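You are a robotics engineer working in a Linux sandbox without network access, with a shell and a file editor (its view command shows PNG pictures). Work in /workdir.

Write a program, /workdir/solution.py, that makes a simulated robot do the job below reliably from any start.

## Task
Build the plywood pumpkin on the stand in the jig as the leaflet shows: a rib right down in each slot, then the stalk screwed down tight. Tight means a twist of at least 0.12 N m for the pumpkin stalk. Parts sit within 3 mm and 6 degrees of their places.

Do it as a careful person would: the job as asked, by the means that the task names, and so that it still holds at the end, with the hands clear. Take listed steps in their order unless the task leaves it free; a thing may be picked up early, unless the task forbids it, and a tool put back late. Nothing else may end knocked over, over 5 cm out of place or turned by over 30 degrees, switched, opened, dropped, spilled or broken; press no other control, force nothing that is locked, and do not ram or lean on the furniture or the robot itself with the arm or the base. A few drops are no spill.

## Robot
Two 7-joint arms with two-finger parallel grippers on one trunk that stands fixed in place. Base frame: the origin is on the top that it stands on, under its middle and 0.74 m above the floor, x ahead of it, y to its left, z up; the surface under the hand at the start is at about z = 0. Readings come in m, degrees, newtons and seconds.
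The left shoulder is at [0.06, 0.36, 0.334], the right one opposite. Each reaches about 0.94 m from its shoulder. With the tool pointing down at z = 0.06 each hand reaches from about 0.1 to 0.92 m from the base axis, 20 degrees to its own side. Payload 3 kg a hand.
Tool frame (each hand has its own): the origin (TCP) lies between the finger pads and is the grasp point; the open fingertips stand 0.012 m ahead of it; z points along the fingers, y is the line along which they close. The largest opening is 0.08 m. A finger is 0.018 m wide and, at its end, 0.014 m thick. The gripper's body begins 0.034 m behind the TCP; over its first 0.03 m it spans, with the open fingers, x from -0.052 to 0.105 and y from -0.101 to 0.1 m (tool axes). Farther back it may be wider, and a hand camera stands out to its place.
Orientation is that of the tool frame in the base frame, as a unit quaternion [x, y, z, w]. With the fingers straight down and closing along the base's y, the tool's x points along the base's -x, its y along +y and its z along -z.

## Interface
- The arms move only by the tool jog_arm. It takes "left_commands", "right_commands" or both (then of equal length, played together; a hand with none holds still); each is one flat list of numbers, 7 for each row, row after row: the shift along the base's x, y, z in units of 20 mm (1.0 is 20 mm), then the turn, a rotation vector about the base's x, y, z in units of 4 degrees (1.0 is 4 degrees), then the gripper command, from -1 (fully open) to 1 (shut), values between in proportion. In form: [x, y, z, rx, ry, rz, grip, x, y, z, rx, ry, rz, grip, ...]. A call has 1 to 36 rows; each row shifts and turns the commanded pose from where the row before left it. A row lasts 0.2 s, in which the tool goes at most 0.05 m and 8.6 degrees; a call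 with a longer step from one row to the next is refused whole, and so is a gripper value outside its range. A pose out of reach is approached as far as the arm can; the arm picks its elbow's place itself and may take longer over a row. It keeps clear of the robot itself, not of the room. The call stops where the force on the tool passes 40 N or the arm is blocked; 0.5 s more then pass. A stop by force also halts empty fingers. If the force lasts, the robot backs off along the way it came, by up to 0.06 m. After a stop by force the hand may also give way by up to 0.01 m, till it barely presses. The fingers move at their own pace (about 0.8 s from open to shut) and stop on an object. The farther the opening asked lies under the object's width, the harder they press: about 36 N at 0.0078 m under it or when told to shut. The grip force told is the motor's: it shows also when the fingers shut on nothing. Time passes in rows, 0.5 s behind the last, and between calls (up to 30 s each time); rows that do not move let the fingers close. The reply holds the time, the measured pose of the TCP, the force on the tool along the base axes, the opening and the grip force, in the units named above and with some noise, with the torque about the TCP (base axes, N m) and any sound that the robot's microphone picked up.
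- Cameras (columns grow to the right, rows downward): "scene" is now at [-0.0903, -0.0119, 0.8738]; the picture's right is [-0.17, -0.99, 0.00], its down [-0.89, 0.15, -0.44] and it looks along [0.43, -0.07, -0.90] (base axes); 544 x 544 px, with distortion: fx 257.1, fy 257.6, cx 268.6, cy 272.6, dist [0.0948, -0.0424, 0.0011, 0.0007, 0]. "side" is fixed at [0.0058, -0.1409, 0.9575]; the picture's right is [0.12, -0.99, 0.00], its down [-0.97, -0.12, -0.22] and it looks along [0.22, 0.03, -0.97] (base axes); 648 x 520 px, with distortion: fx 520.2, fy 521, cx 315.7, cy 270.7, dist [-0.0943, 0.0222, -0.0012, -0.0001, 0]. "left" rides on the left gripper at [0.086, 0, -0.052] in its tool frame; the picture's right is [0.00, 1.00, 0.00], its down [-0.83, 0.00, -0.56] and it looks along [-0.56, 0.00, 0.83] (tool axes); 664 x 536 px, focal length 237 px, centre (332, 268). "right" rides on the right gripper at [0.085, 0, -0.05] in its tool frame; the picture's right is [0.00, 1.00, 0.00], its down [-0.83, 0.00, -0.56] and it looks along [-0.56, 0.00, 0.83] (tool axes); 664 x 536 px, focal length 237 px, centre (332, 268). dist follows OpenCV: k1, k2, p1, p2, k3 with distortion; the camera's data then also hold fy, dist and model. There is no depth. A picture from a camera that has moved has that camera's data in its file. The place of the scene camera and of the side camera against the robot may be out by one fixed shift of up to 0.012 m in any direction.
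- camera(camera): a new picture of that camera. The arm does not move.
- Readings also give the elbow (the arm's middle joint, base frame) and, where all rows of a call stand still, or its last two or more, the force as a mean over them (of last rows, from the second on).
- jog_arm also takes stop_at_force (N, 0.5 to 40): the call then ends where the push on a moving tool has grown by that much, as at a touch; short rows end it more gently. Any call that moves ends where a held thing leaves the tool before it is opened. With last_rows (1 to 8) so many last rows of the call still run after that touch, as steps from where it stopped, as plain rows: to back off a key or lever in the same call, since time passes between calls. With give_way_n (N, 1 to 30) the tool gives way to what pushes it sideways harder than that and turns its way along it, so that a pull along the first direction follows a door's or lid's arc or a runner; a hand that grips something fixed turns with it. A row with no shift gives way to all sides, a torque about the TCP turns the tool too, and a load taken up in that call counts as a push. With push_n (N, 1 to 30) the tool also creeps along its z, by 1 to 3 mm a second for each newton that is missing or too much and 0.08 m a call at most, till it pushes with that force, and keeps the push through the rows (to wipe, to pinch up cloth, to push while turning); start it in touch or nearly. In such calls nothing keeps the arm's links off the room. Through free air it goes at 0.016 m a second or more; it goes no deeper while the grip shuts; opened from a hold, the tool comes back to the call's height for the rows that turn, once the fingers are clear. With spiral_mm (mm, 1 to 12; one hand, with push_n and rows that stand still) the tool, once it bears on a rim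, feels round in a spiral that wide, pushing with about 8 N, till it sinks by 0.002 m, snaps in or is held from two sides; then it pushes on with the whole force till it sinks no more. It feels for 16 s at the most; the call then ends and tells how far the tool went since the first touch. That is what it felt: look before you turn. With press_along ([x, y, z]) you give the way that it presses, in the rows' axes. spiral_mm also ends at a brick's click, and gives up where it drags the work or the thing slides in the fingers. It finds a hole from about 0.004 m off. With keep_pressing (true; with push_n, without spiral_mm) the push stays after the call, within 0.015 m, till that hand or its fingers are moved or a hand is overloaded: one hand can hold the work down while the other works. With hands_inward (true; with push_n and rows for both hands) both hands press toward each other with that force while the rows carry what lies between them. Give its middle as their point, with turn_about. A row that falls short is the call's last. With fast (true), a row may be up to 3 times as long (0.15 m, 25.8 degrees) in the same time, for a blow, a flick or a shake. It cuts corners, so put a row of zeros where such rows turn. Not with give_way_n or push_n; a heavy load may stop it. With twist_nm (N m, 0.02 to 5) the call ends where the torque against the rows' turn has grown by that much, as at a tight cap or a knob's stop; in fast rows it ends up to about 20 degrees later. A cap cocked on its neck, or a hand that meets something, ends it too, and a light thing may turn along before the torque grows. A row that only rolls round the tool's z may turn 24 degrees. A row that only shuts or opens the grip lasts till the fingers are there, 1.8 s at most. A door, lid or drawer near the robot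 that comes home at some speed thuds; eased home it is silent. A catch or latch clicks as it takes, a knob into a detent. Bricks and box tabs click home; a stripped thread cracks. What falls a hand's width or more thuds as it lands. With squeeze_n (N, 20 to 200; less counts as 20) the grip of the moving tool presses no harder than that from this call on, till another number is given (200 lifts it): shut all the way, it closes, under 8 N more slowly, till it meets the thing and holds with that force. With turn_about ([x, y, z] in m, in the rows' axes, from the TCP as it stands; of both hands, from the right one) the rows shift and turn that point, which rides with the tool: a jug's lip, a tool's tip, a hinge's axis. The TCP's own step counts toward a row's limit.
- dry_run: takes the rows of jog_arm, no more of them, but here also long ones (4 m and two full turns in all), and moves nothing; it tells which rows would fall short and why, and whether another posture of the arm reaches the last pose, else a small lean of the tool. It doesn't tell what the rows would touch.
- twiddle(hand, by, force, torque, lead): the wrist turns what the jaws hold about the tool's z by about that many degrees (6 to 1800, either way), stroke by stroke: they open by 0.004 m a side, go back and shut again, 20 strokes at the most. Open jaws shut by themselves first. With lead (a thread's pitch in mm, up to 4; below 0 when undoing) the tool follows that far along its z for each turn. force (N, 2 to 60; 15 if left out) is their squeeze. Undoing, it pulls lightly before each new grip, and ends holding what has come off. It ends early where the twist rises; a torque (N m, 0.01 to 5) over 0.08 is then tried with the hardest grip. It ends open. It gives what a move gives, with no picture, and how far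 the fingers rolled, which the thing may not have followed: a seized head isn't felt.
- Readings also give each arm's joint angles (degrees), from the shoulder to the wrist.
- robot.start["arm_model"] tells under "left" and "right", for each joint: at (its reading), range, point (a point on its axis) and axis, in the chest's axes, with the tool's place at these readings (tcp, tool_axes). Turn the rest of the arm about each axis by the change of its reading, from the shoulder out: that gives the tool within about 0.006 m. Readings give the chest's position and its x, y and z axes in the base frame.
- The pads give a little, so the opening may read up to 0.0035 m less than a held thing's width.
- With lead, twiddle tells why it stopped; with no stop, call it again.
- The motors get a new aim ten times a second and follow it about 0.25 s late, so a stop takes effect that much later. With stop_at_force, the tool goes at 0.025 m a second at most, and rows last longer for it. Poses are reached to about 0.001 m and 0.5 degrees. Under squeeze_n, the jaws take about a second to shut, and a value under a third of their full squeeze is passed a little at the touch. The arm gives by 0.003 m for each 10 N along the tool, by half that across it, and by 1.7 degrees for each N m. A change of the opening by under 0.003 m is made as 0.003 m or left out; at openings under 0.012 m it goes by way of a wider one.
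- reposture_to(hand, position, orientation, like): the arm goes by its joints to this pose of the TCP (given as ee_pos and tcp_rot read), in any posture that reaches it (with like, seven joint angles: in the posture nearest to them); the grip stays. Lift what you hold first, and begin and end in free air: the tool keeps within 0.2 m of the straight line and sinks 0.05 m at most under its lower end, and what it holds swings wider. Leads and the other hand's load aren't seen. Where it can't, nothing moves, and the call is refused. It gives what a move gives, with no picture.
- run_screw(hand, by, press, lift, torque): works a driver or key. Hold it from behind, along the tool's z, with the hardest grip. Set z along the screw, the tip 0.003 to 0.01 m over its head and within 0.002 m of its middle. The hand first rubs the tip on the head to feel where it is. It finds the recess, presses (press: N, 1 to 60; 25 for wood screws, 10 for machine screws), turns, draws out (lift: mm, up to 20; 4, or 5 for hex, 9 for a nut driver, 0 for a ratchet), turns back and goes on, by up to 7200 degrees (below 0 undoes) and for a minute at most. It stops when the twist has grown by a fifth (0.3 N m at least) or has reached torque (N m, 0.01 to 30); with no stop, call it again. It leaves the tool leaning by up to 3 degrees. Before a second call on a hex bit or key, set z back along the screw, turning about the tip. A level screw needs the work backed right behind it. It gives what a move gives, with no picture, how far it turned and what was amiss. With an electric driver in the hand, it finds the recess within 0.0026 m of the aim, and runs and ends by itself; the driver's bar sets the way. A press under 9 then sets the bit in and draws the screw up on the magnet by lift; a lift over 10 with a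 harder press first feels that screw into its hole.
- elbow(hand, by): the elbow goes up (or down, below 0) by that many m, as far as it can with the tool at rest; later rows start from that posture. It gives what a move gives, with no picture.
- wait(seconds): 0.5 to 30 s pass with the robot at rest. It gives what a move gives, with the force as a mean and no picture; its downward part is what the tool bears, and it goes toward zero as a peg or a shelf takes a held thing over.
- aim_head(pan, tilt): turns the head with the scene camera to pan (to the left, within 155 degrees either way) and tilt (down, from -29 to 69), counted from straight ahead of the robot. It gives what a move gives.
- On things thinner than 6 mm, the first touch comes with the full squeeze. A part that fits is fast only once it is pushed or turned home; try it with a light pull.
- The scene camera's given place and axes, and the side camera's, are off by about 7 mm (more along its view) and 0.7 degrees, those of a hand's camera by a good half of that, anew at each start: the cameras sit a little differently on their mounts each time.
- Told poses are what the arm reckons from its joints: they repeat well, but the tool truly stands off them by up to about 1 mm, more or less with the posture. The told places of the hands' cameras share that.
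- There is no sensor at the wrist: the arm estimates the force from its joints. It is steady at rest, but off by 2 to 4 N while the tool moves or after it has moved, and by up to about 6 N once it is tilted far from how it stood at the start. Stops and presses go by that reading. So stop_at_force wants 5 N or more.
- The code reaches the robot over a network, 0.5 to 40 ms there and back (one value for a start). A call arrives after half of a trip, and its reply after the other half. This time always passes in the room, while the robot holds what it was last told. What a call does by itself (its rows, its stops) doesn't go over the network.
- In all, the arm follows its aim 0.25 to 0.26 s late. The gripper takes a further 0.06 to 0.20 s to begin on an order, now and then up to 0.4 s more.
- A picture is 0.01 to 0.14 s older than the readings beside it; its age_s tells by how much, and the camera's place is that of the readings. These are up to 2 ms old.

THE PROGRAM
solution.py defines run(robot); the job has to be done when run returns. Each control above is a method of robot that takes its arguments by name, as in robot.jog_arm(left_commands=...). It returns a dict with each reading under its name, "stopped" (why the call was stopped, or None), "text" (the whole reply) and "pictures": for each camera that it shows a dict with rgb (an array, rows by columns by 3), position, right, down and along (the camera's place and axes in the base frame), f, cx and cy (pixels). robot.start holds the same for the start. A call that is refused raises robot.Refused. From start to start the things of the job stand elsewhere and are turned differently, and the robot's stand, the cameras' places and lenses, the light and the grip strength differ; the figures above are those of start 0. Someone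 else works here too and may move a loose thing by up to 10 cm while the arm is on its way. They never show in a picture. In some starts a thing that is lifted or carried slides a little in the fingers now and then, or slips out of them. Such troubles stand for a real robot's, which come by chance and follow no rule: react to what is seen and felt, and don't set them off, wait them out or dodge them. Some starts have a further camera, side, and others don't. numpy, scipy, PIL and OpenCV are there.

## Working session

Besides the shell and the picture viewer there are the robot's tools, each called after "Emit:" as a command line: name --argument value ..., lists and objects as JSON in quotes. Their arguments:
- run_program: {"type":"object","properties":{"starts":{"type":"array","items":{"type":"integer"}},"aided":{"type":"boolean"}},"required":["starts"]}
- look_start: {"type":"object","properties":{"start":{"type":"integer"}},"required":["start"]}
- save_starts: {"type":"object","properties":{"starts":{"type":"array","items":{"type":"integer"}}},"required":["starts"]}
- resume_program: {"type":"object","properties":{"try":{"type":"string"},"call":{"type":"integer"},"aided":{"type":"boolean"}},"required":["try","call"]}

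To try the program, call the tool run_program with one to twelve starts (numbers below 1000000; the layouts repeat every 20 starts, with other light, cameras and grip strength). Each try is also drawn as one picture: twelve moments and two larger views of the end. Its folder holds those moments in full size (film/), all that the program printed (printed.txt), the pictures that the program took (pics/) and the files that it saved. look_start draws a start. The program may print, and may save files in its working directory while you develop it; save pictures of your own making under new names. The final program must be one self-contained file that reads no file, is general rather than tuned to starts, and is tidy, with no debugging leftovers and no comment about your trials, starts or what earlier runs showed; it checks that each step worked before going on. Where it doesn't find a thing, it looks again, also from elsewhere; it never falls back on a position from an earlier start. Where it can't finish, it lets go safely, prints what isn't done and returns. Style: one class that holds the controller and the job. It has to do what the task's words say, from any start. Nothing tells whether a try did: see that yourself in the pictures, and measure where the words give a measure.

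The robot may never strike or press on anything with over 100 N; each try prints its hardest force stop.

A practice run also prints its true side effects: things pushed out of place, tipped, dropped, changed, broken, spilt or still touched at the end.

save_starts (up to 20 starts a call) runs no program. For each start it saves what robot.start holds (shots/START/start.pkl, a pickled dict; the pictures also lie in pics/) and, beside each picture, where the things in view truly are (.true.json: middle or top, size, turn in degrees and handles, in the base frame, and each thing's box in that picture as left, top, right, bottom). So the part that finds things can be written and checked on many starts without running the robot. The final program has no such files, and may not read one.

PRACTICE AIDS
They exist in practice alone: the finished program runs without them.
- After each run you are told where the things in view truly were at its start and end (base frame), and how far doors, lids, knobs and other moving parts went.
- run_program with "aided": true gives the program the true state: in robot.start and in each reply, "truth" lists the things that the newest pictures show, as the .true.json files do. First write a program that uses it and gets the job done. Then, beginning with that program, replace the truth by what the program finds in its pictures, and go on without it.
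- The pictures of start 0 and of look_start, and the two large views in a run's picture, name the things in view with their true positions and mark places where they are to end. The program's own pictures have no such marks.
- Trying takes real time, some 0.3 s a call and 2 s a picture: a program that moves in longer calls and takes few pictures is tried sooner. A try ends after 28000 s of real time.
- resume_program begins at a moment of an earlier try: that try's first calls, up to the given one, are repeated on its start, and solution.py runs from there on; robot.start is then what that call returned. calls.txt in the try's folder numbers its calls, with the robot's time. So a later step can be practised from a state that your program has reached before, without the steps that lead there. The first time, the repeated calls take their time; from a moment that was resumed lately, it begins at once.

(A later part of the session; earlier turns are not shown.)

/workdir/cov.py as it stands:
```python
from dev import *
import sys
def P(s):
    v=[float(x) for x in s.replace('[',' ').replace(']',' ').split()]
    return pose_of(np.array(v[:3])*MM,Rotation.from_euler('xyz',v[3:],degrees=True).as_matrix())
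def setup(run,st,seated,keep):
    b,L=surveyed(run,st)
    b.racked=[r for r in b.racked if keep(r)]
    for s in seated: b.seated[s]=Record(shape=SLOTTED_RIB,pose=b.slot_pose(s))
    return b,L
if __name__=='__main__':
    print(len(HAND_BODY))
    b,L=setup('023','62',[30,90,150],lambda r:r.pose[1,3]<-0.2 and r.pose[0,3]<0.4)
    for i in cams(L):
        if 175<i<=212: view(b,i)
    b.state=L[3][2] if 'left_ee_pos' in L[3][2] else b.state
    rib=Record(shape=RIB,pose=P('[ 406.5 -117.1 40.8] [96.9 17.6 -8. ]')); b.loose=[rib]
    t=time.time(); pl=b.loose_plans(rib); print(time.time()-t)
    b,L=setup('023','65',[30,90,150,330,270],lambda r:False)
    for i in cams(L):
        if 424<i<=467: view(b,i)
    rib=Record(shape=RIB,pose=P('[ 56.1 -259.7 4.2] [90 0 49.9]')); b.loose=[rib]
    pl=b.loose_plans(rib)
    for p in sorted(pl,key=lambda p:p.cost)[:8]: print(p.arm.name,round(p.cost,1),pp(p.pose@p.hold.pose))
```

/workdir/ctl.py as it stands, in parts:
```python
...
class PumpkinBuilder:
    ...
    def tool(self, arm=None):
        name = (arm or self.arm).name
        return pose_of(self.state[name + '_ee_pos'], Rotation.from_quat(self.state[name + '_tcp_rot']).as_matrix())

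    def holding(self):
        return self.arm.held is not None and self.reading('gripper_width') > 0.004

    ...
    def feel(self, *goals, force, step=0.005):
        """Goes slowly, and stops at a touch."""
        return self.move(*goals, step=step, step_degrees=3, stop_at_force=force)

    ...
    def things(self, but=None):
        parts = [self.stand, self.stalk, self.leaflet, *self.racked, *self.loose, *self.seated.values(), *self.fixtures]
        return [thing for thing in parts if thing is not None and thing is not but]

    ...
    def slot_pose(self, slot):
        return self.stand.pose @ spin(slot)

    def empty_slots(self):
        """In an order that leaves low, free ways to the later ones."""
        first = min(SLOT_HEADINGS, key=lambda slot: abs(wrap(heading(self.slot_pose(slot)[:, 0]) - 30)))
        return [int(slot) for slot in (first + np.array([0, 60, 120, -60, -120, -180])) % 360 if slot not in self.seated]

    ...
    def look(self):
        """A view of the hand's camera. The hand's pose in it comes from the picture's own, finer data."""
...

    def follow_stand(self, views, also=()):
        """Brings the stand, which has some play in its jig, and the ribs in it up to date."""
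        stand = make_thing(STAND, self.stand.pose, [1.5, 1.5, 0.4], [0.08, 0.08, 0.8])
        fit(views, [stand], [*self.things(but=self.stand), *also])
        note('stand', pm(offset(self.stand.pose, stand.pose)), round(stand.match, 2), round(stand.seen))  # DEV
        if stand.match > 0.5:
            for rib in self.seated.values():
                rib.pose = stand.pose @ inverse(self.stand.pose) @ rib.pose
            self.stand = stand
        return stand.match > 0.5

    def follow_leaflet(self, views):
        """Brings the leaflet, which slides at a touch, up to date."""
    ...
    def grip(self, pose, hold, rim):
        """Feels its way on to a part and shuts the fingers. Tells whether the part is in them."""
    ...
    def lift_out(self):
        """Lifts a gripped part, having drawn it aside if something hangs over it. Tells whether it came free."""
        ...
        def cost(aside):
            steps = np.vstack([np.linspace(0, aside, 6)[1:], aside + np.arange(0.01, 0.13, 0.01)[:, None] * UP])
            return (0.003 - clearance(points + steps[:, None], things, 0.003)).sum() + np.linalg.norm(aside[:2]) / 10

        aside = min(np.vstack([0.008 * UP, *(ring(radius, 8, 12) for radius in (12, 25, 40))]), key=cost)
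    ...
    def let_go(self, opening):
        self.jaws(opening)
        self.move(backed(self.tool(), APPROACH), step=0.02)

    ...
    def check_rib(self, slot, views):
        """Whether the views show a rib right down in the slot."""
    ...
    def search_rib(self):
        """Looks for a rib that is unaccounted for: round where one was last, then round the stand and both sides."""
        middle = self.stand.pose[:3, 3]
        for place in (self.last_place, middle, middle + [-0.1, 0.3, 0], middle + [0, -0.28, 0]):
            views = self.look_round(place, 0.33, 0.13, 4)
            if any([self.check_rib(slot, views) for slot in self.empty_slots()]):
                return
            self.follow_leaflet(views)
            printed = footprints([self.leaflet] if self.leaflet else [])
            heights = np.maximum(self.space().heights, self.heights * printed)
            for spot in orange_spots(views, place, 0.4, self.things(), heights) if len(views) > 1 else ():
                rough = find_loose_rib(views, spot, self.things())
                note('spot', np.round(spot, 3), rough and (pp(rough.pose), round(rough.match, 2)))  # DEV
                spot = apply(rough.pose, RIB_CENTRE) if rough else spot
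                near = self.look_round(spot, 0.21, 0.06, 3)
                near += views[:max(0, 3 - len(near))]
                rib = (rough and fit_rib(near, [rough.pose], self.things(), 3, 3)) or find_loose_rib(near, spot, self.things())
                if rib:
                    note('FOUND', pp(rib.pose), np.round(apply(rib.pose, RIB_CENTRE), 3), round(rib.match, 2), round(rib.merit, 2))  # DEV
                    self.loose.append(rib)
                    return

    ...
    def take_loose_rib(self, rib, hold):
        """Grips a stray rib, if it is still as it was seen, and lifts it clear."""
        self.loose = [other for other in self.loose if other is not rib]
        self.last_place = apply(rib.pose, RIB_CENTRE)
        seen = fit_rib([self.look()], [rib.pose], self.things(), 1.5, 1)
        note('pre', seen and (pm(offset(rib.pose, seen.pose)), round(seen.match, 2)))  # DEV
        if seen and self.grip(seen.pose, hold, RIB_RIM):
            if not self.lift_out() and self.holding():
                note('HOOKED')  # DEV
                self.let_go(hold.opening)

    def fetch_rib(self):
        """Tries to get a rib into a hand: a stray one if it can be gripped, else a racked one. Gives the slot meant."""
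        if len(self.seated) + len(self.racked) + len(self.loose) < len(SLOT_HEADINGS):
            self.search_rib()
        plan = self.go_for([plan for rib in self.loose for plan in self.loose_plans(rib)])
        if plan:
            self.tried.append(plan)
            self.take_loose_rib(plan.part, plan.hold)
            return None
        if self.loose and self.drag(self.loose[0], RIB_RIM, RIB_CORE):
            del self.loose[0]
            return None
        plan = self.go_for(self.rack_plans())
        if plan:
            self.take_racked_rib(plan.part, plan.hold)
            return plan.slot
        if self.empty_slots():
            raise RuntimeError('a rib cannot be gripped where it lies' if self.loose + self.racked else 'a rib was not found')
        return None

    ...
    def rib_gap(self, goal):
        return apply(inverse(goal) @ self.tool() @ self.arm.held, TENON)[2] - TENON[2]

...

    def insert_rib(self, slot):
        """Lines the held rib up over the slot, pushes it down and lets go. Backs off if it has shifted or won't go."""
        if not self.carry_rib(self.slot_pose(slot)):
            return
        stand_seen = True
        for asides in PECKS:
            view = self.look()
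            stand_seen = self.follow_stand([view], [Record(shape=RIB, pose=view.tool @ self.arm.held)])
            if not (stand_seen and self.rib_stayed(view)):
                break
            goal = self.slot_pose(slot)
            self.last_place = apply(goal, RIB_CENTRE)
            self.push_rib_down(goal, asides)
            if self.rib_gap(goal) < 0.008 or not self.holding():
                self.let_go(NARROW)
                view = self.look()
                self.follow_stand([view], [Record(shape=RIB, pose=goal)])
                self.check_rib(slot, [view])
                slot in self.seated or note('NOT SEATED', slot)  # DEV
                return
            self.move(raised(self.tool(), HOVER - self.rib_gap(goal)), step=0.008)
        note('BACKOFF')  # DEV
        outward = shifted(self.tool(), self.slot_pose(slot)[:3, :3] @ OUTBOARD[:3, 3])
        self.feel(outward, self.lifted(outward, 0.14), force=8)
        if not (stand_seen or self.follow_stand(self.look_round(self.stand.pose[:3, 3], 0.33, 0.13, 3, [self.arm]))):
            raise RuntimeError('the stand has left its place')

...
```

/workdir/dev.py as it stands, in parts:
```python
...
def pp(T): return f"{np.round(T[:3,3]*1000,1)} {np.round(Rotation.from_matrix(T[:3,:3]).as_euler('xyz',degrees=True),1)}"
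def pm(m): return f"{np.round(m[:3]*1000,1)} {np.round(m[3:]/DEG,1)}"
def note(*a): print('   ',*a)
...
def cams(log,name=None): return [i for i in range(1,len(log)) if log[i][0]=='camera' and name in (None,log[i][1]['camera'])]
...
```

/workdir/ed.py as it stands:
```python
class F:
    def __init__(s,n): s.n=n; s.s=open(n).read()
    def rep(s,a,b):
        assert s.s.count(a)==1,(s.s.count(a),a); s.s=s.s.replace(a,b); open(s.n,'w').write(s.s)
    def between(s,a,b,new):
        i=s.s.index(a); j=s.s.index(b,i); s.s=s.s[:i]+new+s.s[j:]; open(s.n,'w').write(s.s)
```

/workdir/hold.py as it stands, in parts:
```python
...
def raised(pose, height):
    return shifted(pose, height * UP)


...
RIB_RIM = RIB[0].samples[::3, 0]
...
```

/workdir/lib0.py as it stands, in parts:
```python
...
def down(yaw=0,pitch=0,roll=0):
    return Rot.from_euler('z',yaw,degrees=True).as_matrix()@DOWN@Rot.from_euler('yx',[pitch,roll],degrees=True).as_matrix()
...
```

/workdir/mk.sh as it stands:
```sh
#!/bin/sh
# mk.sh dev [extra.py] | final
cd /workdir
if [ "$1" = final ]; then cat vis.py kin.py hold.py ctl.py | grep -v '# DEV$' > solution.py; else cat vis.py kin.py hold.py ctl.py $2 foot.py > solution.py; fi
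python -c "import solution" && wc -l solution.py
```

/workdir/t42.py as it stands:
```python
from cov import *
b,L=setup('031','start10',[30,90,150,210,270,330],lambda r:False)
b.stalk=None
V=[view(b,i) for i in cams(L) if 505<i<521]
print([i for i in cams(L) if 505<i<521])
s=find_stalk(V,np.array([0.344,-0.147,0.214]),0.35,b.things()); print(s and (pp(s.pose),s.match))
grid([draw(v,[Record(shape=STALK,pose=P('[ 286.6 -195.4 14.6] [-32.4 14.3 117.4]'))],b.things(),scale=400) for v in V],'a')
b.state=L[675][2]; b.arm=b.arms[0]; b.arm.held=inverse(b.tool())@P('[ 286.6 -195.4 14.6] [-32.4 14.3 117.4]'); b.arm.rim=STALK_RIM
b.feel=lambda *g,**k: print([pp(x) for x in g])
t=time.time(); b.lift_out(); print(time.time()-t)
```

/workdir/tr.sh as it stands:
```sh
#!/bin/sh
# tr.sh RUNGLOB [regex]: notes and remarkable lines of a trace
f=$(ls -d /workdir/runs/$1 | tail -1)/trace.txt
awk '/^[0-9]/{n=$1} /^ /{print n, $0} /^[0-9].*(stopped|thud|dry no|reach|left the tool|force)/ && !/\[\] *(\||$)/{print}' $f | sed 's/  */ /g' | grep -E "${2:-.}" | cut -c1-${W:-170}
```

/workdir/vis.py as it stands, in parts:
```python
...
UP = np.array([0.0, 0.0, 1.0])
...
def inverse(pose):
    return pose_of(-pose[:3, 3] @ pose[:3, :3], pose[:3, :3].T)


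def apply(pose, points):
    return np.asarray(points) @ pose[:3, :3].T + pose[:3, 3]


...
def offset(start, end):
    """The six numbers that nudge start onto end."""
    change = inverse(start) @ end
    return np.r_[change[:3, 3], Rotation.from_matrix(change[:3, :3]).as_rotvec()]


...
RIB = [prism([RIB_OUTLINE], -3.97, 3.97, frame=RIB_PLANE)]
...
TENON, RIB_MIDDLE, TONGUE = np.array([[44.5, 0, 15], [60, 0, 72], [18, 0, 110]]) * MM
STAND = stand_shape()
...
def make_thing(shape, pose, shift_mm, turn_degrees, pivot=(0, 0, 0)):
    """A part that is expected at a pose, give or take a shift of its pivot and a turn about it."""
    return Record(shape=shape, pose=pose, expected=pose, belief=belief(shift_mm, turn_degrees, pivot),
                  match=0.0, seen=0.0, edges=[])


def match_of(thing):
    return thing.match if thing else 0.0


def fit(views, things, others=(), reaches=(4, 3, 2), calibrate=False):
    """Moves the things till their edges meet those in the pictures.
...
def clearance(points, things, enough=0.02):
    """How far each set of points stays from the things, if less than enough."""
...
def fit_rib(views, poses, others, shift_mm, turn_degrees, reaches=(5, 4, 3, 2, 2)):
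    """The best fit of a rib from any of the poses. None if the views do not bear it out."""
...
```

```bash
cd /workdir && W=190 ./tr.sh 032_start12 | grep -v " racked\|dry no\|own view\|survey\|carry\| via \|refused\|foot\|turned" | awk '$1>=480' | sed 's/: the force on the tool changed by as much as was as\w*//' | head -120
```

```text
491 stand [ 0.2 -0.4 -0.7] [ 0. -0. 0.] 0.84 685
491 check 30 [0.3 0.1 0.1] 0.93 293
491 check 90 [ 0.7 -0.4 0. ] 0.93 347
491 check 150 [ 0.7 0.1 -0.2] 0.89 291
491 check 210 [0.6 0. 0.1] 0.93 347
491 check 270 [ 0.9 -0.1 -0.1] 0.91 298
491 check 330 [ 0.8 -0.3 -0.2] 0.95 340
502 stalk at [ 181.6 -117.1 -0.4] [ 0. 0. -11.2] 0.89
507 plan left 0.8 hold [ 0. 0. 28.] [180. 0. 180.] 0.044 lean 0 [67.2, 18.3, 7.7, 138.5, -6.2, 23.4, -160.5]
508 stalk near ('[ 181.7 -117.6 0.1] [ -0.1 -0.1 -23.2]', 0.94)
514 held stalk [ 0.1 0.2 27.9] [-179.8 0. -158.8] 0.79
515 DROPSTALK 8 9
518 LOST stalk [ 0.366 -0.135 0.213]
535 stalk at [ 370.7 -133.3 125.6] [ 10.3 -17.4 156. ] 0.84
538 plan left 0.2 hold [ 0. 0. 28.] [180. 0. -0.] 0.044 lean 20 [49.4, 22.3, 1.6, 106.5, 18.3, 63.3, 48.2]
540 stalk near ('[ 370.4 -133.3 126.8] [ 11.5 -16.6 152.1]', 0.81)
545 jogl t697.3 [ 379.6 -131.9 196.6] w0.0 F[-1.3, 0.2, -1.5] ['stop_at_force'] ['row 10 : the held thing left the tool; the commanded pose is'] | stalk [-26 -5 45] z[0.118, 0.171] y126.0 t1
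545 LOST stalk [ 0.38 -0.132 0.197]
562 stalk at [ 385.5 -138.6 123.8] [ 6.5 10.6 63.1] 0.84
567 plan left 0.2 hold [ 0. 0. 28.] [180. 0. -90.] 0.044 lean 12 [50.6, 17.7, 1.8, 114.7, 15.8, 50.1, -16.9]
568 stalk near ('[ 385.2 -138.4 124.1] [ 6.2 10.9 61.1]', 0.73)
572 ASIDE [10. -6. 8.]
574 STALK SLID
574 held stalk [ 0.6 0.2 27.9] [179.8 -0.5 -66.6] 0.65
596 put down [ 160. -150. 0.] [ -0. 0. -23.4] lean 1 1.0
597 jogl t762.3 [ 159.2 -149.5 28.6] w0.0236 F[0.2, 0.0, 0.9] ['stop_at_force'] ['row 7 '] | stalk [0 0 8] z[0.0, 0.042] y-85.0 t0
615 stalk at [ 159.9 -149.4 -0.5] [ -0. 0. -24.6] 0.92
630 stand [-0.1 0. -0.1] [ 0. 0. -0.] 0.83 745
630 check 30 [2.3 0.3 1.4] 0.64 311
630 check 90 [ 0.6 -0.4 0.1] 0.96 345
630 check 150 [ 0.6 0.2 -0.1] 0.92 315
630 check 210 [0.6 0.1 0.3] 0.93 345
630 check 270 [ 0.8 -0.1 -0.1] 0.88 329
630 check 330 [ 1.1 -0.4 1.2] 0.42 360
650 check 30 [2.9 0.3 1.3] 0.73 477
650 check 330 [3.1 0. 0.9] 0.76 465
650 leaflet [-0. 0.3 0.1] [ 0. -0. 0.] 0.95
650 spot [ 0.417 -0.136 0.076] None
665 FOUND [ 365.1 -134.8 3.7] [-0.2 3.4 30.2] [ 0.418 -0.104 0.071] 0.86 1.35
665 loose plans 122 [0.5 1.4 1.5 1.7]
670 plan left 0.5 hold [ 59. 0. 101.] [180. 0. 180.] 0.024 lean 3 [52.2, 20.4, -1.2, 118.8, 5.7, 41.3, 77.0]
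671 pre ('[0.1 0.3 0.1] [ 0. -0.2 -0.2]', 0.89)
677 held [([[0.0, 0.6, -0.0], [0.0, 0.1, -0.0]], 0.57, 0.8), ([[0.2, 0.3, -1.2], [-0.4, 0.0, -1.4]], 0.58, 0.8)]
690 SHOWN (array([ 47.8, 0.3, 111.8]), '[-14.5 0. 3.9] [-0. 14. -0.2]', 0.53)
690 LAYDOWN
696 put down [208.5 219.6 4.6] [ -51. 9. -101.3] lean 50 16.7
697 jogl t857.7 [281.8 144.5 84.5] w0.012 F[-4.8, 1.4, 2.9] ['stop_at_force'] ['row 2 '] | rib [16 -5 28] z[0.024, 0.12] y-92.0 t59
720 check 30 [-0.1 0.1 -1. ] 0.12 329
720 check 330 [-0. -0. -0.3] 0.09 250
720 leaflet [ 0.5 -0.2 0.1] [ 0. -0.1 0. ] 0.85
720 spot [0.251 0.198 0.073] ('[216. 191.1 142.3] [179.9 -2.9 22.7]', 0.57)
735 FOUND [219.1 192.9 -0.1] [-0. -0.2 21.8] [0.272 0.214 0.071] 0.8 1.28
735 loose plans 172 [1.5 2.4 2.7 3.2]
741 plan right 1.5 hold [ 59. 0. 101.] [180. 0. 180.] 0.024 lean 0 [51.4, 25.4, 19.1, 113.0, -11.9, 43.5, 55.8]
742 pre ('[ 0.3 0.4 -0.3] [ 0.2 -0.2 -0.1]', 0.64)
748 held [([[0.0, 0.1, 0.0], [0.0, 0.1, 0.0]], 0.82, 0.89), ([[0.2, 0.1, 0.1], [0.0, 0.1, 0.1]], 0.82, 0.89)]
751 stand [0.5 0.7 0.1] [-0. 0. -0.4] 0.2 281
751 BACKOFF
768 stand [0.1 1.1 0. ] [-0. 0. -0.4] 0.19 617
771 jogr t957.8 [ 240. -101.5 91.5] w0.008 F[-0.5, 1.8, 3.0] ['stop_at_force'] ['row 9 '] | rib [ 9 0 33] z[0.0, 0.116] y-15.0 t1
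```

View /workdir/runs/032_start12/film.png

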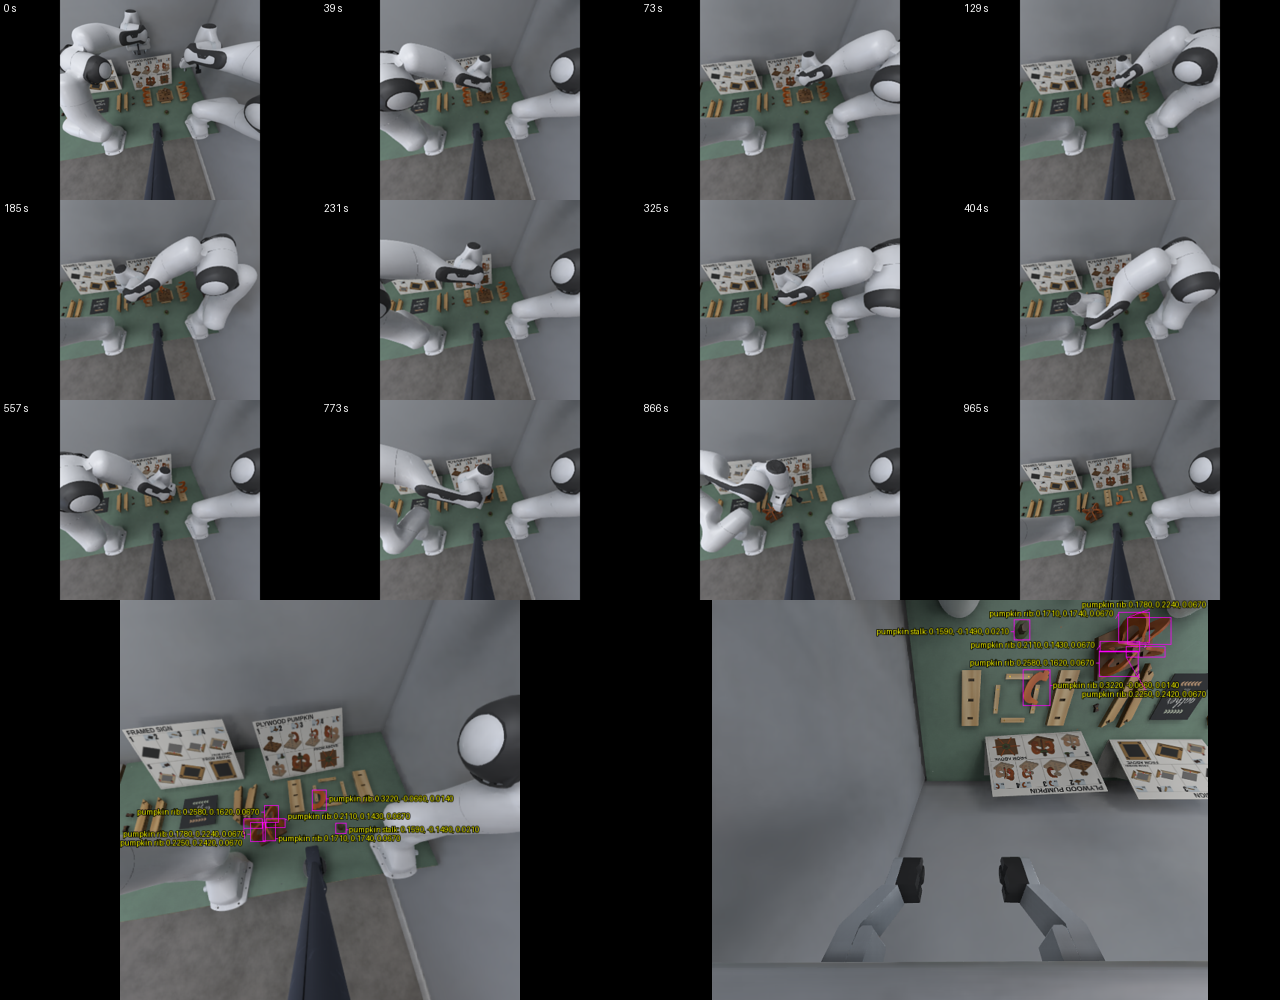

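```bash
cd /workdir && cat > e3.py <<'E'
from ed import F
c=F('ctl.py')
c.rep('''            steps = np.vstack([np.linspace(0, aside, 6)[1:], aside + np.arange(0.01, 0.13, 0.01)[:, None] * UP])
            return (0.003 - clearance(points + steps[:, None], things, 0.003)).sum() + np.linalg.norm(aside[:2]) / 10
''','''            steps = np.vstack([np.linspace(0, aside, 6)[2:], aside + np.arange(0.006, 0.13, 0.006)[:, None] * UP])
            return (0.002 - clearance(points + steps[:, None], things, 0.002)).sum() + np.linalg.norm(aside[:2]) / 5
''')
c.between('''    def follow_stand(self, views, also=()):''','''        if stand.match > 0.5:
            for rib in self.seated''','''    def see_stand(self, views, also):
        stand = make_thing(STAND, self.stand.pose, [1.5, 1.5, 0.4], [0.08, 0.08, 0.8])
        fit(views, [stand], [*self.things(but=self.stand), *also])
        note('stand', pm(offset(self.stand.pose, stand.pose)), round(stand.match, 2), round(stand.seen))  # DEV
        return stand

    def follow_stand(self, views, also=()):
        """Brings the stand, which has some play in its jig, and the ribs in it up to date."""
        stand = self.see_stand(views, also)
''')
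c.between('''        if seen and self.grip(seen.pose, hold, RIB_RIM):''','''    def fetch_rib(self):''','''        if not (seen and self.grip(seen.pose, hold, RIB_RIM)) or self.right_rib():
            return
        start, on_stand = self.tool(), clearance(apply(seen.pose, RIB_RIM), [self.stand]) < 0.002
        if (not self.lift_out() or on_stand and self.stand_came_along()) and self.holding():
            note('HOOKED')  # DEV
            self.feel(start, force=6)
            self.let_go(hold.opening)

    def right_rib(self):
        """Straightens a gripped rib that is cocked in a slot, and pushes it down. Tells whether it was left there."""
        for slot in self.empty_slots():
            goal = self.slot_pose(slot)
            place, line = inverse(goal) @ self.tool() @ self.arm.held, goal @ inverse(self.arm.held)
            if np.linalg.norm((apply(place, TENON) - TENON) * [1, 1, 0.5]) < 0.006 and place.diagonal().min() > 0.94:
                note('RIGHT', slot, pp(place))  # DEV
                self.feel(raised(line, self.rib_gap(goal) + 0.001), force=15, step=0.001)
                self.feel(raised(line, -0.004), force=8, step=0.0015)
                return self.leave_rib_in(slot)
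        return False

    def stand_came_along(self):
        """Whether the light stand has been lifted with a rib that was caught in it."""
        view = self.look()
        stand = self.see_stand([view], [Record(shape=RIB, pose=view.tool @ self.arm.held)])
        return stand.seen > 80 and stand.match < 0.35

''')
c.rep('''            if self.rib_gap(goal) < 0.008 or not self.holding():
                self.let_go(NARROW)
                view = self.look()
                self.follow_stand([view], [Record(shape=RIB, pose=goal)])
                self.check_rib(slot, [view])
                slot in self.seated or note('NOT SEATED', slot)  # DEV
                return
''','''            if self.leave_rib_in(slot):
                return
''')
c.rep('''    def insert_rib(self, slot):''','''    def leave_rib_in(self, slot):
        """Lets go of the rib unless it still stands on the slot's rim, and looks how it sits. Tells whether it did."""
        goal = self.slot_pose(slot)
        if self.rib_gap(goal) > 0.008 and self.holding():
            return False
        self.let_go(self.arm.gape)
        view = self.look()
        self.follow_stand([view], [Record(shape=RIB, pose=goal)])
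        self.check_rib(slot, [view])
        slot in self.seated or note('NOT SEATED', slot)  # DEV
        return True

    def insert_rib(self, slot):''')
E
python e3.py; grep -h "ASIDE" runs/032*/trace.txt; python t42.py | tail -3; cat res.py r1.py; grep -n "^63[0-9] \|^62[0-9] \|^61[0-9] " runs/032_start12/calls.txt | head -30
```

```text
    ASIDE [-10.   6.   8.]
    ASIDE [ 0. 25.  8.]
    ASIDE [-6. 10.  8.]
    ASIDE [10. -6.  8.]
    ASIDE [-6. 10.  8.]
    ASIDE [-6. 10.  8.]
    ASIDE [ -6. -10.   8.]
    ASIDE [-6. 10.  8.]
    ASIDE [ 0. 12.  8.]
    ASIDE [ -6. -10.   8.]
    ASIDE [ -6. -10.   8.]
['[ 263.2 -207.4   47.2] [-149.6    6.5 -115.3]', '[ 263.2 -207.4   82.2] [-149.6    6.5 -115.3]']
0.7342617511749268


def run(robot):
    import sys; sys.path.insert(0, '/workdir'); sys.dont_write_bytecode = True
    import dev, cov
    dev.note = lambda *a: None
    real = np.array(robot.start['left_ee_pos'])
    b, L = RESUME(cov, dev, robot)
    dev.note = note
    b.robot, b.state = robot, robot.start
    for arm in b.arms:
        arm.aim, arm.opening = b.tool(arm), max(0.024, round(robot.start[arm.name + '_gripper_width'], 3))
    b.survey = lambda: None
    b.run()
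def RESUME(cov, dev, robot):
    b, L = cov.setup('027', 'start2', [30, 150, 210, 270, 330], lambda r: False)
    for i in dev.cams(L):
        if 100 < i <= 140: dev.view(b, i)
    b.last_place = np.array([0.45, -0.09, 0]); b.arm = b.arms[0]
    return b, L
610:610 770.6 s camera
611:611 770.7 s dry_run
612:612 770.7 s dry_run
613:613 773.3 s reposture_to
614:614 773.3 s dry_run
615:615 773.3 s camera
616:616 773.8 s dry_run
617:617 773.8 s dry_run
618:618 778.1 s reposture_to
619:619 778.1 s dry_run
620:620 778.1 s camera
621:621 778.2 s dry_run
622:622 778.2 s dry_run
623:623 781.4 s reposture_to
624:624 781.4 s dry_run
625:625 781.5 s camera
626:626 781.5 s dry_run
627:627 781.5 s dry_run
628:628 785.3 s reposture_to
629:629 785.3 s dry_run
630:630 785.3 s camera
631:631 785.8 s dry_run
632:632 785.8 s dry_run
633:633 791.0 s reposture_to
634:634 791.0 s dry_run
635:635 791.0 s camera
636:636 791.1 s dry_run
637:637 791.1 s dry_run
638:638 792.4 s reposture_to
639:639 792.5 s dry_run
```

```bash
cd /workdir && cat > e4.py <<'E'
from ed import F
c=F('ctl.py')
c.rep('''            steps = np.vstack([np.linspace(0, aside, 6)[2:], aside + np.arange(0.006, 0.13, 0.006)[:, None] * UP])
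            return (0.002 - clearance(points + steps[:, None], things, 0.002)).sum() + np.linalg.norm(aside[:2]) / 5
''','''            steps = np.vstack([np.linspace(0, aside, 6)[2:], aside + np.arange(0.006, 0.13, 0.006)[:, None] * UP])
            lacking = (steps[:, 2] / 8).clip(0, 0.005) - clearance(points + steps[:, None], things, 0.005)
            return lacking.clip(0).sum() + np.linalg.norm(aside[:2]) / 4
''')
E
python e4.py; python t42.py | tail -3; cat > r1.py <<'E'
def RESUME(cov, dev, robot):
    b, L = cov.setup('032', 'start12', [30, 90, 150, 210, 270, 330], lambda r: False)
    for i in dev.cams(L):
        if 470 < i <= 615: dev.view(b, i)
    b.last_place = np.array([0.16, -0.15, 0]); b.arm = b.arms[0]
    b.stalk.pose = cov.P('[ 159.9 -149.4 -0.5] [ -0. 0. -24.6]')
    return b, L
E
cat res.py r1.py > x.py; ./mk.sh dev x.py
```

```text
    ASIDE [-25.   0.   8.]
['[ 244.2 -197.    47.2] [-149.6    6.5 -115.3]', '[ 244.2 -197.    82.2] [-149.6    6.5 -115.3]']
0.7602658271789551
2183 solution.py
```

Emit:
resume_program --try "032_start12" --call 613 --aided true

```text
start 12: the program ran to its end; ended at 1119 s after 196 calls; force stops 0; side effects: none; picture: runs/033_start12/film.png
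truly, at the start (base frame, m): pumpkin rib middle [0.3, 0.051, 0.067], turned 90.0 degrees; pumpkin rib middle [0.365, 0.051, 0.067], turned 90.0 degrees; pumpkin rib middle [0.43, 0.051, 0.067], turned 90.0 degrees; pumpkin rib middle [0.3, -0.321, 0.067], turned -90.0 degrees; pumpkin rib middle [0.365, -0.321, 0.067], turned -90.0 degrees; pumpkin rib middle [0.43, -0.321, 0.067], turned -90.0 degrees; pumpkin stalk middle [0.181, -0.117, 0.021], turned 103.0 degrees; pumpkin leaflet middle [0.594, -0.03, 0.133], turned -87.0 degrees; slotted oak stand middle [0.365, -0.135, 0.064], turned -90.0 degrees; bow-tie wedge middle [0.395, 0.2, 0.007], turned -20.0 degrees
truly, at the end (base frame, m): pumpkin rib middle [0.322, -0.161, 0.067], turned -149.0 degrees; pumpkin rib middle [0.365, -0.085, 0.067], turned 91.0 degrees; pumpkin rib middle [0.408, -0.109, 0.067], turned 31.0 degrees; pumpkin rib middle [0.321, -0.11, 0.067], turned 151.0 degrees; pumpkin rib middle [0.366, -0.185, 0.067], turned -89.0 degrees; pumpkin rib middle [0.409, -0.159, 0.067], turned -29.0 degrees; pumpkin stalk middle [0.365, -0.135, 0.139], turned -119.0 degrees
Done: six ribs are down in their slots and the stalk is tight.
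-0.3601 FOUND RIGHT pecks 0
```

```bash
cd /workdir && W=190 ./tr.sh 033_start12 | grep -v " racked\|dry no\|own view\|survey\|carry\| via \|refused\|foot\|turned" | sed 's/: the force on the tool changed by as much as was as\w*//' | head -70
```

```text
15 stand [ 0.8 -0. -0.1] [-0. -0. 0.5] 0.85 723
15 check 30 [2.7 0.3 1.2] 0.71 315
15 check 90 [ 0.6 -0.3 0. ] 0.93 344
15 check 150 [ 0.5 0.3 -0.1] 0.93 316
15 check 210 [0.6 0.1 0.1] 0.93 347
15 check 270 [ 0.8 -0. -0.1] 0.89 325
15 check 330 [ 1.2 -0.2 1.1] 0.43 361
35 check 30 [3.1 0.4 0.9] 0.77 475
35 check 330 [3. 0.3 0.2] 0.73 460
35 leaflet [-0.1 0.6 0. ] [ 0. -0. -0.] 0.92
35 spot [ 0.417 -0.136 0.076] None
50 spot [ 0.501 -0.035 0.118] None
66 spot [ 0.417 -0.104 0.072] ('[ 366.1 -134.9 3.8] [-0.2 3.2 30.7]', 0.91)
81 FOUND [ 365.5 -135. 3.6] [-0.2 3.2 30.3] [ 0.419 -0.104 0.071] 0.87 1.37
81 loose plans 124 [0.5 1.4 1.5 1.7]
86 plan left 0.5 hold [ 59. 0. 101.] [180. 0. 180.] 0.024 lean 3 [51.7, 20.3, -0.5, 119.1, 4.8, 40.8, 77.9]
87 pre ('[ 0.8 -0.2 -0.2] [-0.1 -0.4 -0.1]', 0.88)
91 RIGHT 30 [ 0.5 -0. 3.5] [-0.3 2.8 -0.2]
93 jogl t880.1 [ 417.1 -104.5 101.7] w0.008 F[0.8, 0.7, -0.1] ['stop_at_force'] ['row 5 '] | rib [10 1 35] z[0.009, 0.125] y30.0 t1
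96 stand [-0.9 -0.2 0.4] [-0. -0.1 0.1] 0.72 317
96 check 30 [0.2 0.4 0.1] 0.92 84
117 check 330 [ 0.7 0.1 -0.4] 0.9 305
132 stand [ 0.3 0.3 -0.4] [ 0. -0. -0.1] 0.85 715
132 check 30 [ 0.3 0.2 -0. ] 0.95 295
132 check 90 [ 0.6 -0.2 0. ] 0.94 344
132 check 150 [ 0.6 0.4 -0.1] 0.92 297
132 check 210 [0.6 0.2 0.1] 0.94 346
132 check 270 [ 0.8 0. -0. ] 0.93 296
132 check 330 [ 0.8 -0.1 -0.1] 0.94 343
147 stalk at [ 160.1 -149.3 -0.5] [ 0. 0. -25.7] 0.93
152 plan left 0.9 hold [ 0. 0. 28.] [180. 0. 90.] 0.044 lean 0 [30.6, 30.6, 45.0, 130.9, -41.2, 33.3, 87.9]
153 stalk near ('[ 159.3 -149.4 -0.1] [ -0. 0. -29.7]', 0.88)
159 held stalk [ 0.3 0.1 27.5] [179.9 -0.1 73.3] 0.82
166 held stalk [ 0.6 0.2 27.4] [-179.9 0.3 72. ] 0.77
166 stand [-0.6 0.3 0.4] [-0. 0. -0.1] 0.78 222
168 held stalk [ 0.7 0.2 27.3] [180. 0.4 70.9] 0.77
168 stand [-0.2 -0. 0.1] [-0. 0. 0.] 0.83 194
170 held stalk [ 0.7 0.3 27.3] [179.9 0.4 71.3] 0.79
170 stand [ 0.2 0.1 -0. ] [-0. 0. 0.1] 0.77 182
171 jogl t953.2 [ 364.1 -135.3 152.3] w0.0232 F[-1.1, 0.4, 0.5] ['stop_at_force'] ['row 8 '] | stalk [0 0 7] z[0.124, 0.166] y-120.0 t0
171 ON [ -0.6 -0.4 124.5]
174 held stalk [ 0.7 0.4 27.6] [179.9 0.5 73.2] 0.77
175 twil t1018.1 [ 364.4 -135. 149.8] w0.0372 F[0.2, 1.0, -0.4] ['hand', 'by', 'force', 'torque', 'lead'] ['fingers rolled: 1010.0', 'strokes: 7'] 
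175 twiddle None [ -0.5 -1. 121.7] [-0.1, -0.01, 0.09]
176 twil t1078.5 [ 364.1 -134.3 146.7] w0.0372 F[-0.3, 1.6, -0.2] ['hand', 'by', 'force', 'torque', 'lead'] ['fingers rolled: 900.0', 'strokes: 6'] 
176 twiddle None [ -0.9 -0.2 118.6] [-0.16, -0.12, -0.07]
177 twil t1102.3 [ 363.9 -135. 146. ] w0.0364 F[0.3, 0.9, -0.8] ['hand', 'by', 'force', 'torque', 'lead'] ['fingers rolled: 112.0', 'strokes: 3', 'stopped: the twist at the wrist rose to the
177 twiddle the twist at the wrist rose to the torque asked for [ 0.2 -0.7 117.9] [-0.01, 0.03, 0.06]
180 end stalk ('[ 1.3 -0.3 117.7] [ 0.1 0.1 -4. ]', 0.7768058114147174)
195 stand [ 1. -0.3 -0.5] [ 0. -0. 0.5] 0.8 440
195 check 30 [0.3 0.2 0. ] 0.93 279
195 check 90 [ 0.7 -0.3 -0.1] 0.95 300
195 check 150 [ 0.4 0.1 -0.2] 0.91 283
195 check 210 [ 0.5 0.1 -0. ] 0.92 304
195 check 270 [ 0.9 -0.2 -0.3] 0.92 276
195 check 330 [ 0.7 -0.2 -0.2] 0.93 300
```

```bash
cd /workdir && cat > e5.py <<'E'
from ed import F
c=F('ctl.py')
c.rep('''            self.follow_leaflet(views)
            printed =''','''            slots = [pose for pose in map(self.slot_pose, self.empty_slots())
                     if clearance(apply(pose, RIB_RIM), self.loose) > 0]
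            cocked = slots and fit_rib(views, slots, self.things(), 3, 4)
            if match_of(cocked) > 0.7:
                note('COCKED', pp(cocked.pose), round(cocked.match, 2))  # DEV
                self.loose.append(cocked)
                return
            self.follow_leaflet(views)
            printed =''')
E
python e5.py; cat > t43.py <<'E'
from cov import *
b,L=setup('032','start12',[90,150,210,270],lambda r:False)
I=[i for i in cams(L) if 631<i<=650]; print(I)
V=[view(b,i) for i in I]
t=time.time(); r=fit_rib(V,[b.slot_pose(s) for s in b.empty_slots()],b.things(),3,4); print(r and (pp(r.pose),r.match),time.time()-t)
E
python t43.py | tail -2; ./mk.sh dev drop.py
```

```text
[635, 640, 645, 650]
('[ 365.9 -134.9    3.8] [-0.2  3.2 30.5]', 0.9010086673974338) 0.17806291580200195
2213 solution.py
```

Emit:
run_program --starts '[14,15,16,17,18,0]' --aided true

```text
start 14: the program ran to its end; ended at 1141 s after 815 calls; force stops 1, the hardest at 40 N; side effects: none; picture: runs/034_start14/film.png
truly, at the start (base frame, m): pumpkin rib middle [0.3, 0.051, 0.067], turned 90.0 degrees; pumpkin rib middle [0.365, 0.051, 0.067], turned 90.0 degrees; pumpkin rib middle [0.43, 0.051, 0.067], turned 90.0 degrees; pumpkin rib middle [0.3, -0.321, 0.067], turned -90.0 degrees; pumpkin rib middle [0.365, -0.321, 0.067], turned -90.0 degrees; pumpkin rib middle [0.43, -0.321, 0.067], turned -90.0 degrees; pumpkin stalk middle [0.229, -0.311, 0.021], turned 127.0 degrees; pumpkin leaflet middle [0.583, -0.149, 0.133], turned -97.0 degrees; slotted oak stand middle [0.365, -0.135, 0.064], turned -90.0 degrees; bow-tie wedge middle [0.395, 0.2, 0.007], turned -20.0 degrees; bow-tie wedge middle [0.325, 0.2, 0.007], turned -120.0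 degrees; grooved frame rail middle [0.36, 0.27, 0.011], turned 0.0 degrees
truly, at the end (base frame, m): pumpkin rib middle [0.321, -0.111, 0.067], turned 152.0 degrees; pumpkin rib middle [0.364, -0.085, 0.067], turned 92.0 degrees; pumpkin rib middle [0.408, -0.109, 0.067], turned 31.0 degrees; pumpkin rib middle [0.366, -0.186, 0.067], turned -89.0 degrees; pumpkin rib middle [0.409, -0.159, 0.067], turned -29.0 degrees; pumpkin rib middle [0.322, -0.161, 0.067], turned -148.0 degrees; pumpkin stalk middle [0.365, -0.135, 0.139], turned -75.0 degrees
Done: six ribs are down in their slots and the stalk is tight.
-0.381 DROP LOST FOUND DRAG FOUND DRAG FOUND ASIDE LAYDOWN FOUND TWISTED FOUND DROP LOST FOUND LAYDOWN FOUND DROPSTALK LOST ASIDE TWISTED pecks 7

start 15: the program ran to its end; ended at 782 s after 608 calls; force stops 0; side effects: none; picture: runs/034_start15/film.png
truly, at the start (base frame, m): pumpkin rib middle [0.3, 0.051, 0.067], turned 90.0 degrees; pumpkin rib middle [0.365, 0.051, 0.067], turned 90.0 degrees; pumpkin rib middle [0.43, 0.051, 0.067], turned 90.0 degrees; pumpkin rib middle [0.3, -0.321, 0.067], turned -90.0 degrees; pumpkin rib middle [0.365, -0.321, 0.067], turned -90.0 degrees; pumpkin rib middle [0.43, -0.321, 0.067], turned -90.0 degrees; pumpkin stalk middle [0.142, -0.16, 0.021], turned -35.0 degrees; pumpkin leaflet middle [0.595, -0.029, 0.133], turned -95.0 degrees; slotted oak stand middle [0.365, -0.135, 0.064], turned -90.0 degrees; bow-tie wedge middle [0.395, 0.2, 0.007], turned -20.0 degrees
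truly, at the end (base frame, m): pumpkin rib middle [0.321, -0.11, 0.067], turned 151.0 degrees; pumpkin rib middle [0.365, -0.085, 0.067], turned 91.0 degrees; pumpkin rib middle [0.408, -0.11, 0.067], turned 31.0 degrees; pumpkin rib middle [0.322, -0.161, 0.067], turned -149.0 degrees; pumpkin rib middle [0.365, -0.186, 0.067], turned -90.0 degrees; pumpkin rib middle [0.408, -0.16, 0.067], turned -30.0 degrees; pumpkin stalk middle [0.365, -0.135, 0.139], turned -88.0 degrees
Done: six ribs are down in their slots and the stalk is tight.
-0.381 DROP LOST FOUND DROP LOST FOUND DROPSTALK LOST STAGES STALK pecks 6

start 16: the program ran to its end; ended at 868 s after 612 calls; force stops 0; side effects: none; picture: runs/034_start16/film.png
truly, at the start (base frame, m): pumpkin rib middle [0.3, 0.051, 0.067], turned 90.0 degrees; pumpkin rib middle [0.365, 0.051, 0.067], turned 90.0 degrees; pumpkin rib middle [0.43, 0.051, 0.067], turned 90.0 degrees; pumpkin rib middle [0.3, -0.321, 0.067], turned -90.0 degrees; pumpkin rib middle [0.365, -0.321, 0.067], turned -90.0 degrees; pumpkin rib middle [0.43, -0.321, 0.067], turned -90.0 degrees; pumpkin stalk middle [0.229, -0.23, 0.021], turned -105.0 degrees; pumpkin leaflet middle [0.584, -0.225, 0.133], turned -100.0 degrees; bow-tie wedge middle [0.395, 0.2, 0.007], turned -20.0 degrees; bow-tie wedge middle [0.325, 0.2, 0.007], turned -120.0 degrees; slotted oak stand middle [0.365, -0.135, 0.064], turned -90.0 degrees; grooved frame rail middle [0.36, 0.27, 0.011], turned 0.0 degrees; grooved frame rail middle [0.36, 0.34, 0.011], turned 0.0 degrees
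truly, at the end (base frame, m): pumpkin rib middle [0.322, -0.109, 0.067], turned 149.0 degrees; pumpkin rib middle [0.366, -0.085, 0.067], turned 89.0 degrees; pumpkin rib middle [0.409, -0.111, 0.067], turned 30.0 degrees; pumpkin rib middle [0.321, -0.159, 0.067], turned -150.0 degrees; pumpkin rib middle [0.364, -0.185, 0.067], turned -91.0 degrees; pumpkin rib middle [0.408, -0.161, 0.067], turned -31.0 degrees; pumpkin stalk middle [0.365, -0.135, 0.139], turned -129.0 degrees
Done: six ribs are down in their slots and the stalk is tight.
-0.382 DROP LOST FOUND ASIDE LAYDOWN FOUND TWISTED DROP LOST FOUND DROPSTALK LOST STALK pecks 10

start 17: the program ran to its end; ended at 852 s after 607 calls; force stops 0; side effects: none; picture: runs/034_start17/film.png
truly, at the start (base frame, m): pumpkin rib middle [0.3, 0.051, 0.067], turned 90.0 degrees; pumpkin rib middle [0.365, 0.051, 0.067], turned 90.0 degrees; pumpkin rib middle [0.43, 0.051, 0.067], turned 90.0 degrees; pumpkin rib middle [0.3, -0.321, 0.067], turned -90.0 degrees; pumpkin rib middle [0.365, -0.321, 0.067], turned -90.0 degrees; pumpkin rib middle [0.43, -0.321, 0.067], turned -90.0 degrees; pumpkin stalk middle [0.15, -0.217, 0.021], turned 124.0 degrees; pumpkin leaflet middle [0.596, -0.058, 0.133], turned -88.0 degrees; bow-tie wedge middle [0.395, 0.2, 0.007], turned -20.0 degrees; bow-tie wedge middle [0.325, 0.2, 0.007], turned -120.0 degrees; grooved frame rail middle [0.36, 0.27, 0.011], turned 0.0 degrees; slotted oak stand middle [0.365, -0.135, 0.064], turned -90.0 degrees; grooved frame rail middle [0.36, 0.34, 0.011], turned 0.0 degrees
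truly, at the end (base frame, m): pumpkin rib middle [0.322, -0.109, 0.067], turned 149.0 degrees; pumpkin rib middle [0.366, -0.085, 0.067], turned 89.0 degrees; pumpkin rib middle [0.409, -0.111, 0.067], turned 29.0 degrees; pumpkin rib middle [0.321, -0.159, 0.067], turned -151.0 degrees; pumpkin rib middle [0.364, -0.185, 0.067], turned -90.0 degrees; pumpkin rib middle [0.408, -0.161, 0.067], turned -31.0 degrees; pumpkin stalk middle [0.365, -0.135, 0.139], turned 129.0 degrees
Done: six ribs are down in their slots and the stalk is tight.
-0.375 DROP LOST FOUND DROP LOST FOUND ASIDE PUTBACK DROPSTALK LOST STAGES ASIDE pecks 7

start 18: the program ran to its end; ended at 1158 s after 858 calls; force stops 0; side effects: none; picture: runs/034_start18/film.png
truly, at the start (base frame, m): pumpkin rib middle [0.3, 0.051, 0.067], turned 90.0 degrees; pumpkin rib middle [0.365, 0.051, 0.067], turned 90.0 degrees; pumpkin rib middle [0.43, 0.051, 0.067], turned 90.0 degrees; pumpkin rib middle [0.3, -0.321, 0.067], turned -90.0 degrees; pumpkin rib middle [0.365, -0.321, 0.067], turned -90.0 degrees; pumpkin rib middle [0.43, -0.321, 0.067], turned -90.0 degrees; pumpkin stalk middle [0.181, -0.259, 0.021], turned 111.0 degrees; pumpkin leaflet middle [0.572, -0.111, 0.133], turned -94.0 degrees; bow-tie wedge middle [0.395, 0.2, 0.007], turned -20.0 degrees; bow-tie wedge middle [0.325, 0.2, 0.007], turned -120.0 degrees; slotted oak stand middle [0.365, -0.135, 0.064], turned -90.0 degrees; grooved frame rail middle [0.36, 0.27, 0.011], turned 0.0 degrees
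truly, at the end (base frame, m): pumpkin rib middle [0.364, -0.084, 0.067], turned 90.0 degrees; pumpkin rib middle [0.321, -0.11, 0.067], turned 150.0 degrees; pumpkin rib middle [0.408, -0.109, 0.067], turned 31.0 degrees; pumpkin rib middle [0.365, -0.185, 0.067], turned -89.0 degrees; pumpkin rib middle [0.408, -0.159, 0.067], turned -29.0 degrees; pumpkin rib middle [0.321, -0.16, 0.067], turned -149.0 degrees; pumpkin stalk middle [0.365, -0.135, 0.139], turned 124.0 degrees
Done: six ribs are down in their slots and the stalk is tight.
-0.376 DROP LOST FOUND PUTBACK SHOWN PUTBACK DROP LOST FOUND LOST FOUND LAYDOWN FOUND DROPSTALK LOST DRAG pecks 6

start 0: the program ran to its end; ended at 667 s after 773 calls; force stops 0; side effects: none; picture: runs/034_start0/film.png
truly, at the start (base frame, m): pumpkin rib middle [0.3, 0.051, 0.067], turned 90.0 degrees; pumpkin rib middle [0.365, 0.051, 0.067], turned 90.0 degrees; pumpkin rib middle [0.43, 0.051, 0.067], turned 90.0 degrees; pumpkin rib middle [0.3, -0.321, 0.067], turned -90.0 degrees; pumpkin rib middle [0.365, -0.321, 0.067], turned -90.0 degrees; pumpkin rib middle [0.43, -0.321, 0.067], turned -90.0 degrees; pumpkin stalk middle [0.17, -0.247, 0.021], turned -78.0 degrees; pumpkin leaflet middle [0.59, -0.081, 0.133], turned -85.0 degrees; slotted oak stand middle [0.365, -0.135, 0.064], turned -90.0 degrees; bow-tie wedge middle [0.395, 0.2, 0.007], turned -20.0 degrees; bow-tie wedge middle [0.325, 0.2, 0.007], turned -120.0 degrees; grooved frame rail middle [0.36, 0.27, 0.011], turned 0.0 degrees; grooved frame rail middle [0.36, 0.34, 0.011], turned 0.0 degrees
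truly, at the end (base frame, m): pumpkin rib middle [0.322, -0.11, 0.067], turned 150.0 degrees; pumpkin rib middle [0.365, -0.085, 0.067], turned 90.0 degrees; pumpkin rib middle [0.408, -0.111, 0.067], turned 30.0 degrees; pumpkin rib middle [0.322, -0.161, 0.067], turned -150.0 degrees; pumpkin rib middle [0.365, -0.186, 0.067], turned -90.0 degrees; pumpkin rib middle [0.408, -0.16, 0.067], turned -30.0 degrees; pumpkin stalk middle [0.327, -0.193, 0.043], turned -79.0 degrees
Stopped: the stalk cannot be gripped where it lies
Not done: 0 slots are without a rib; the stalk is not screwed down tight.
-0.3701 DROP LOST FOUND DROP LOST FOUND TWISTED NOT DROPSTALK LOST pecks 6
```

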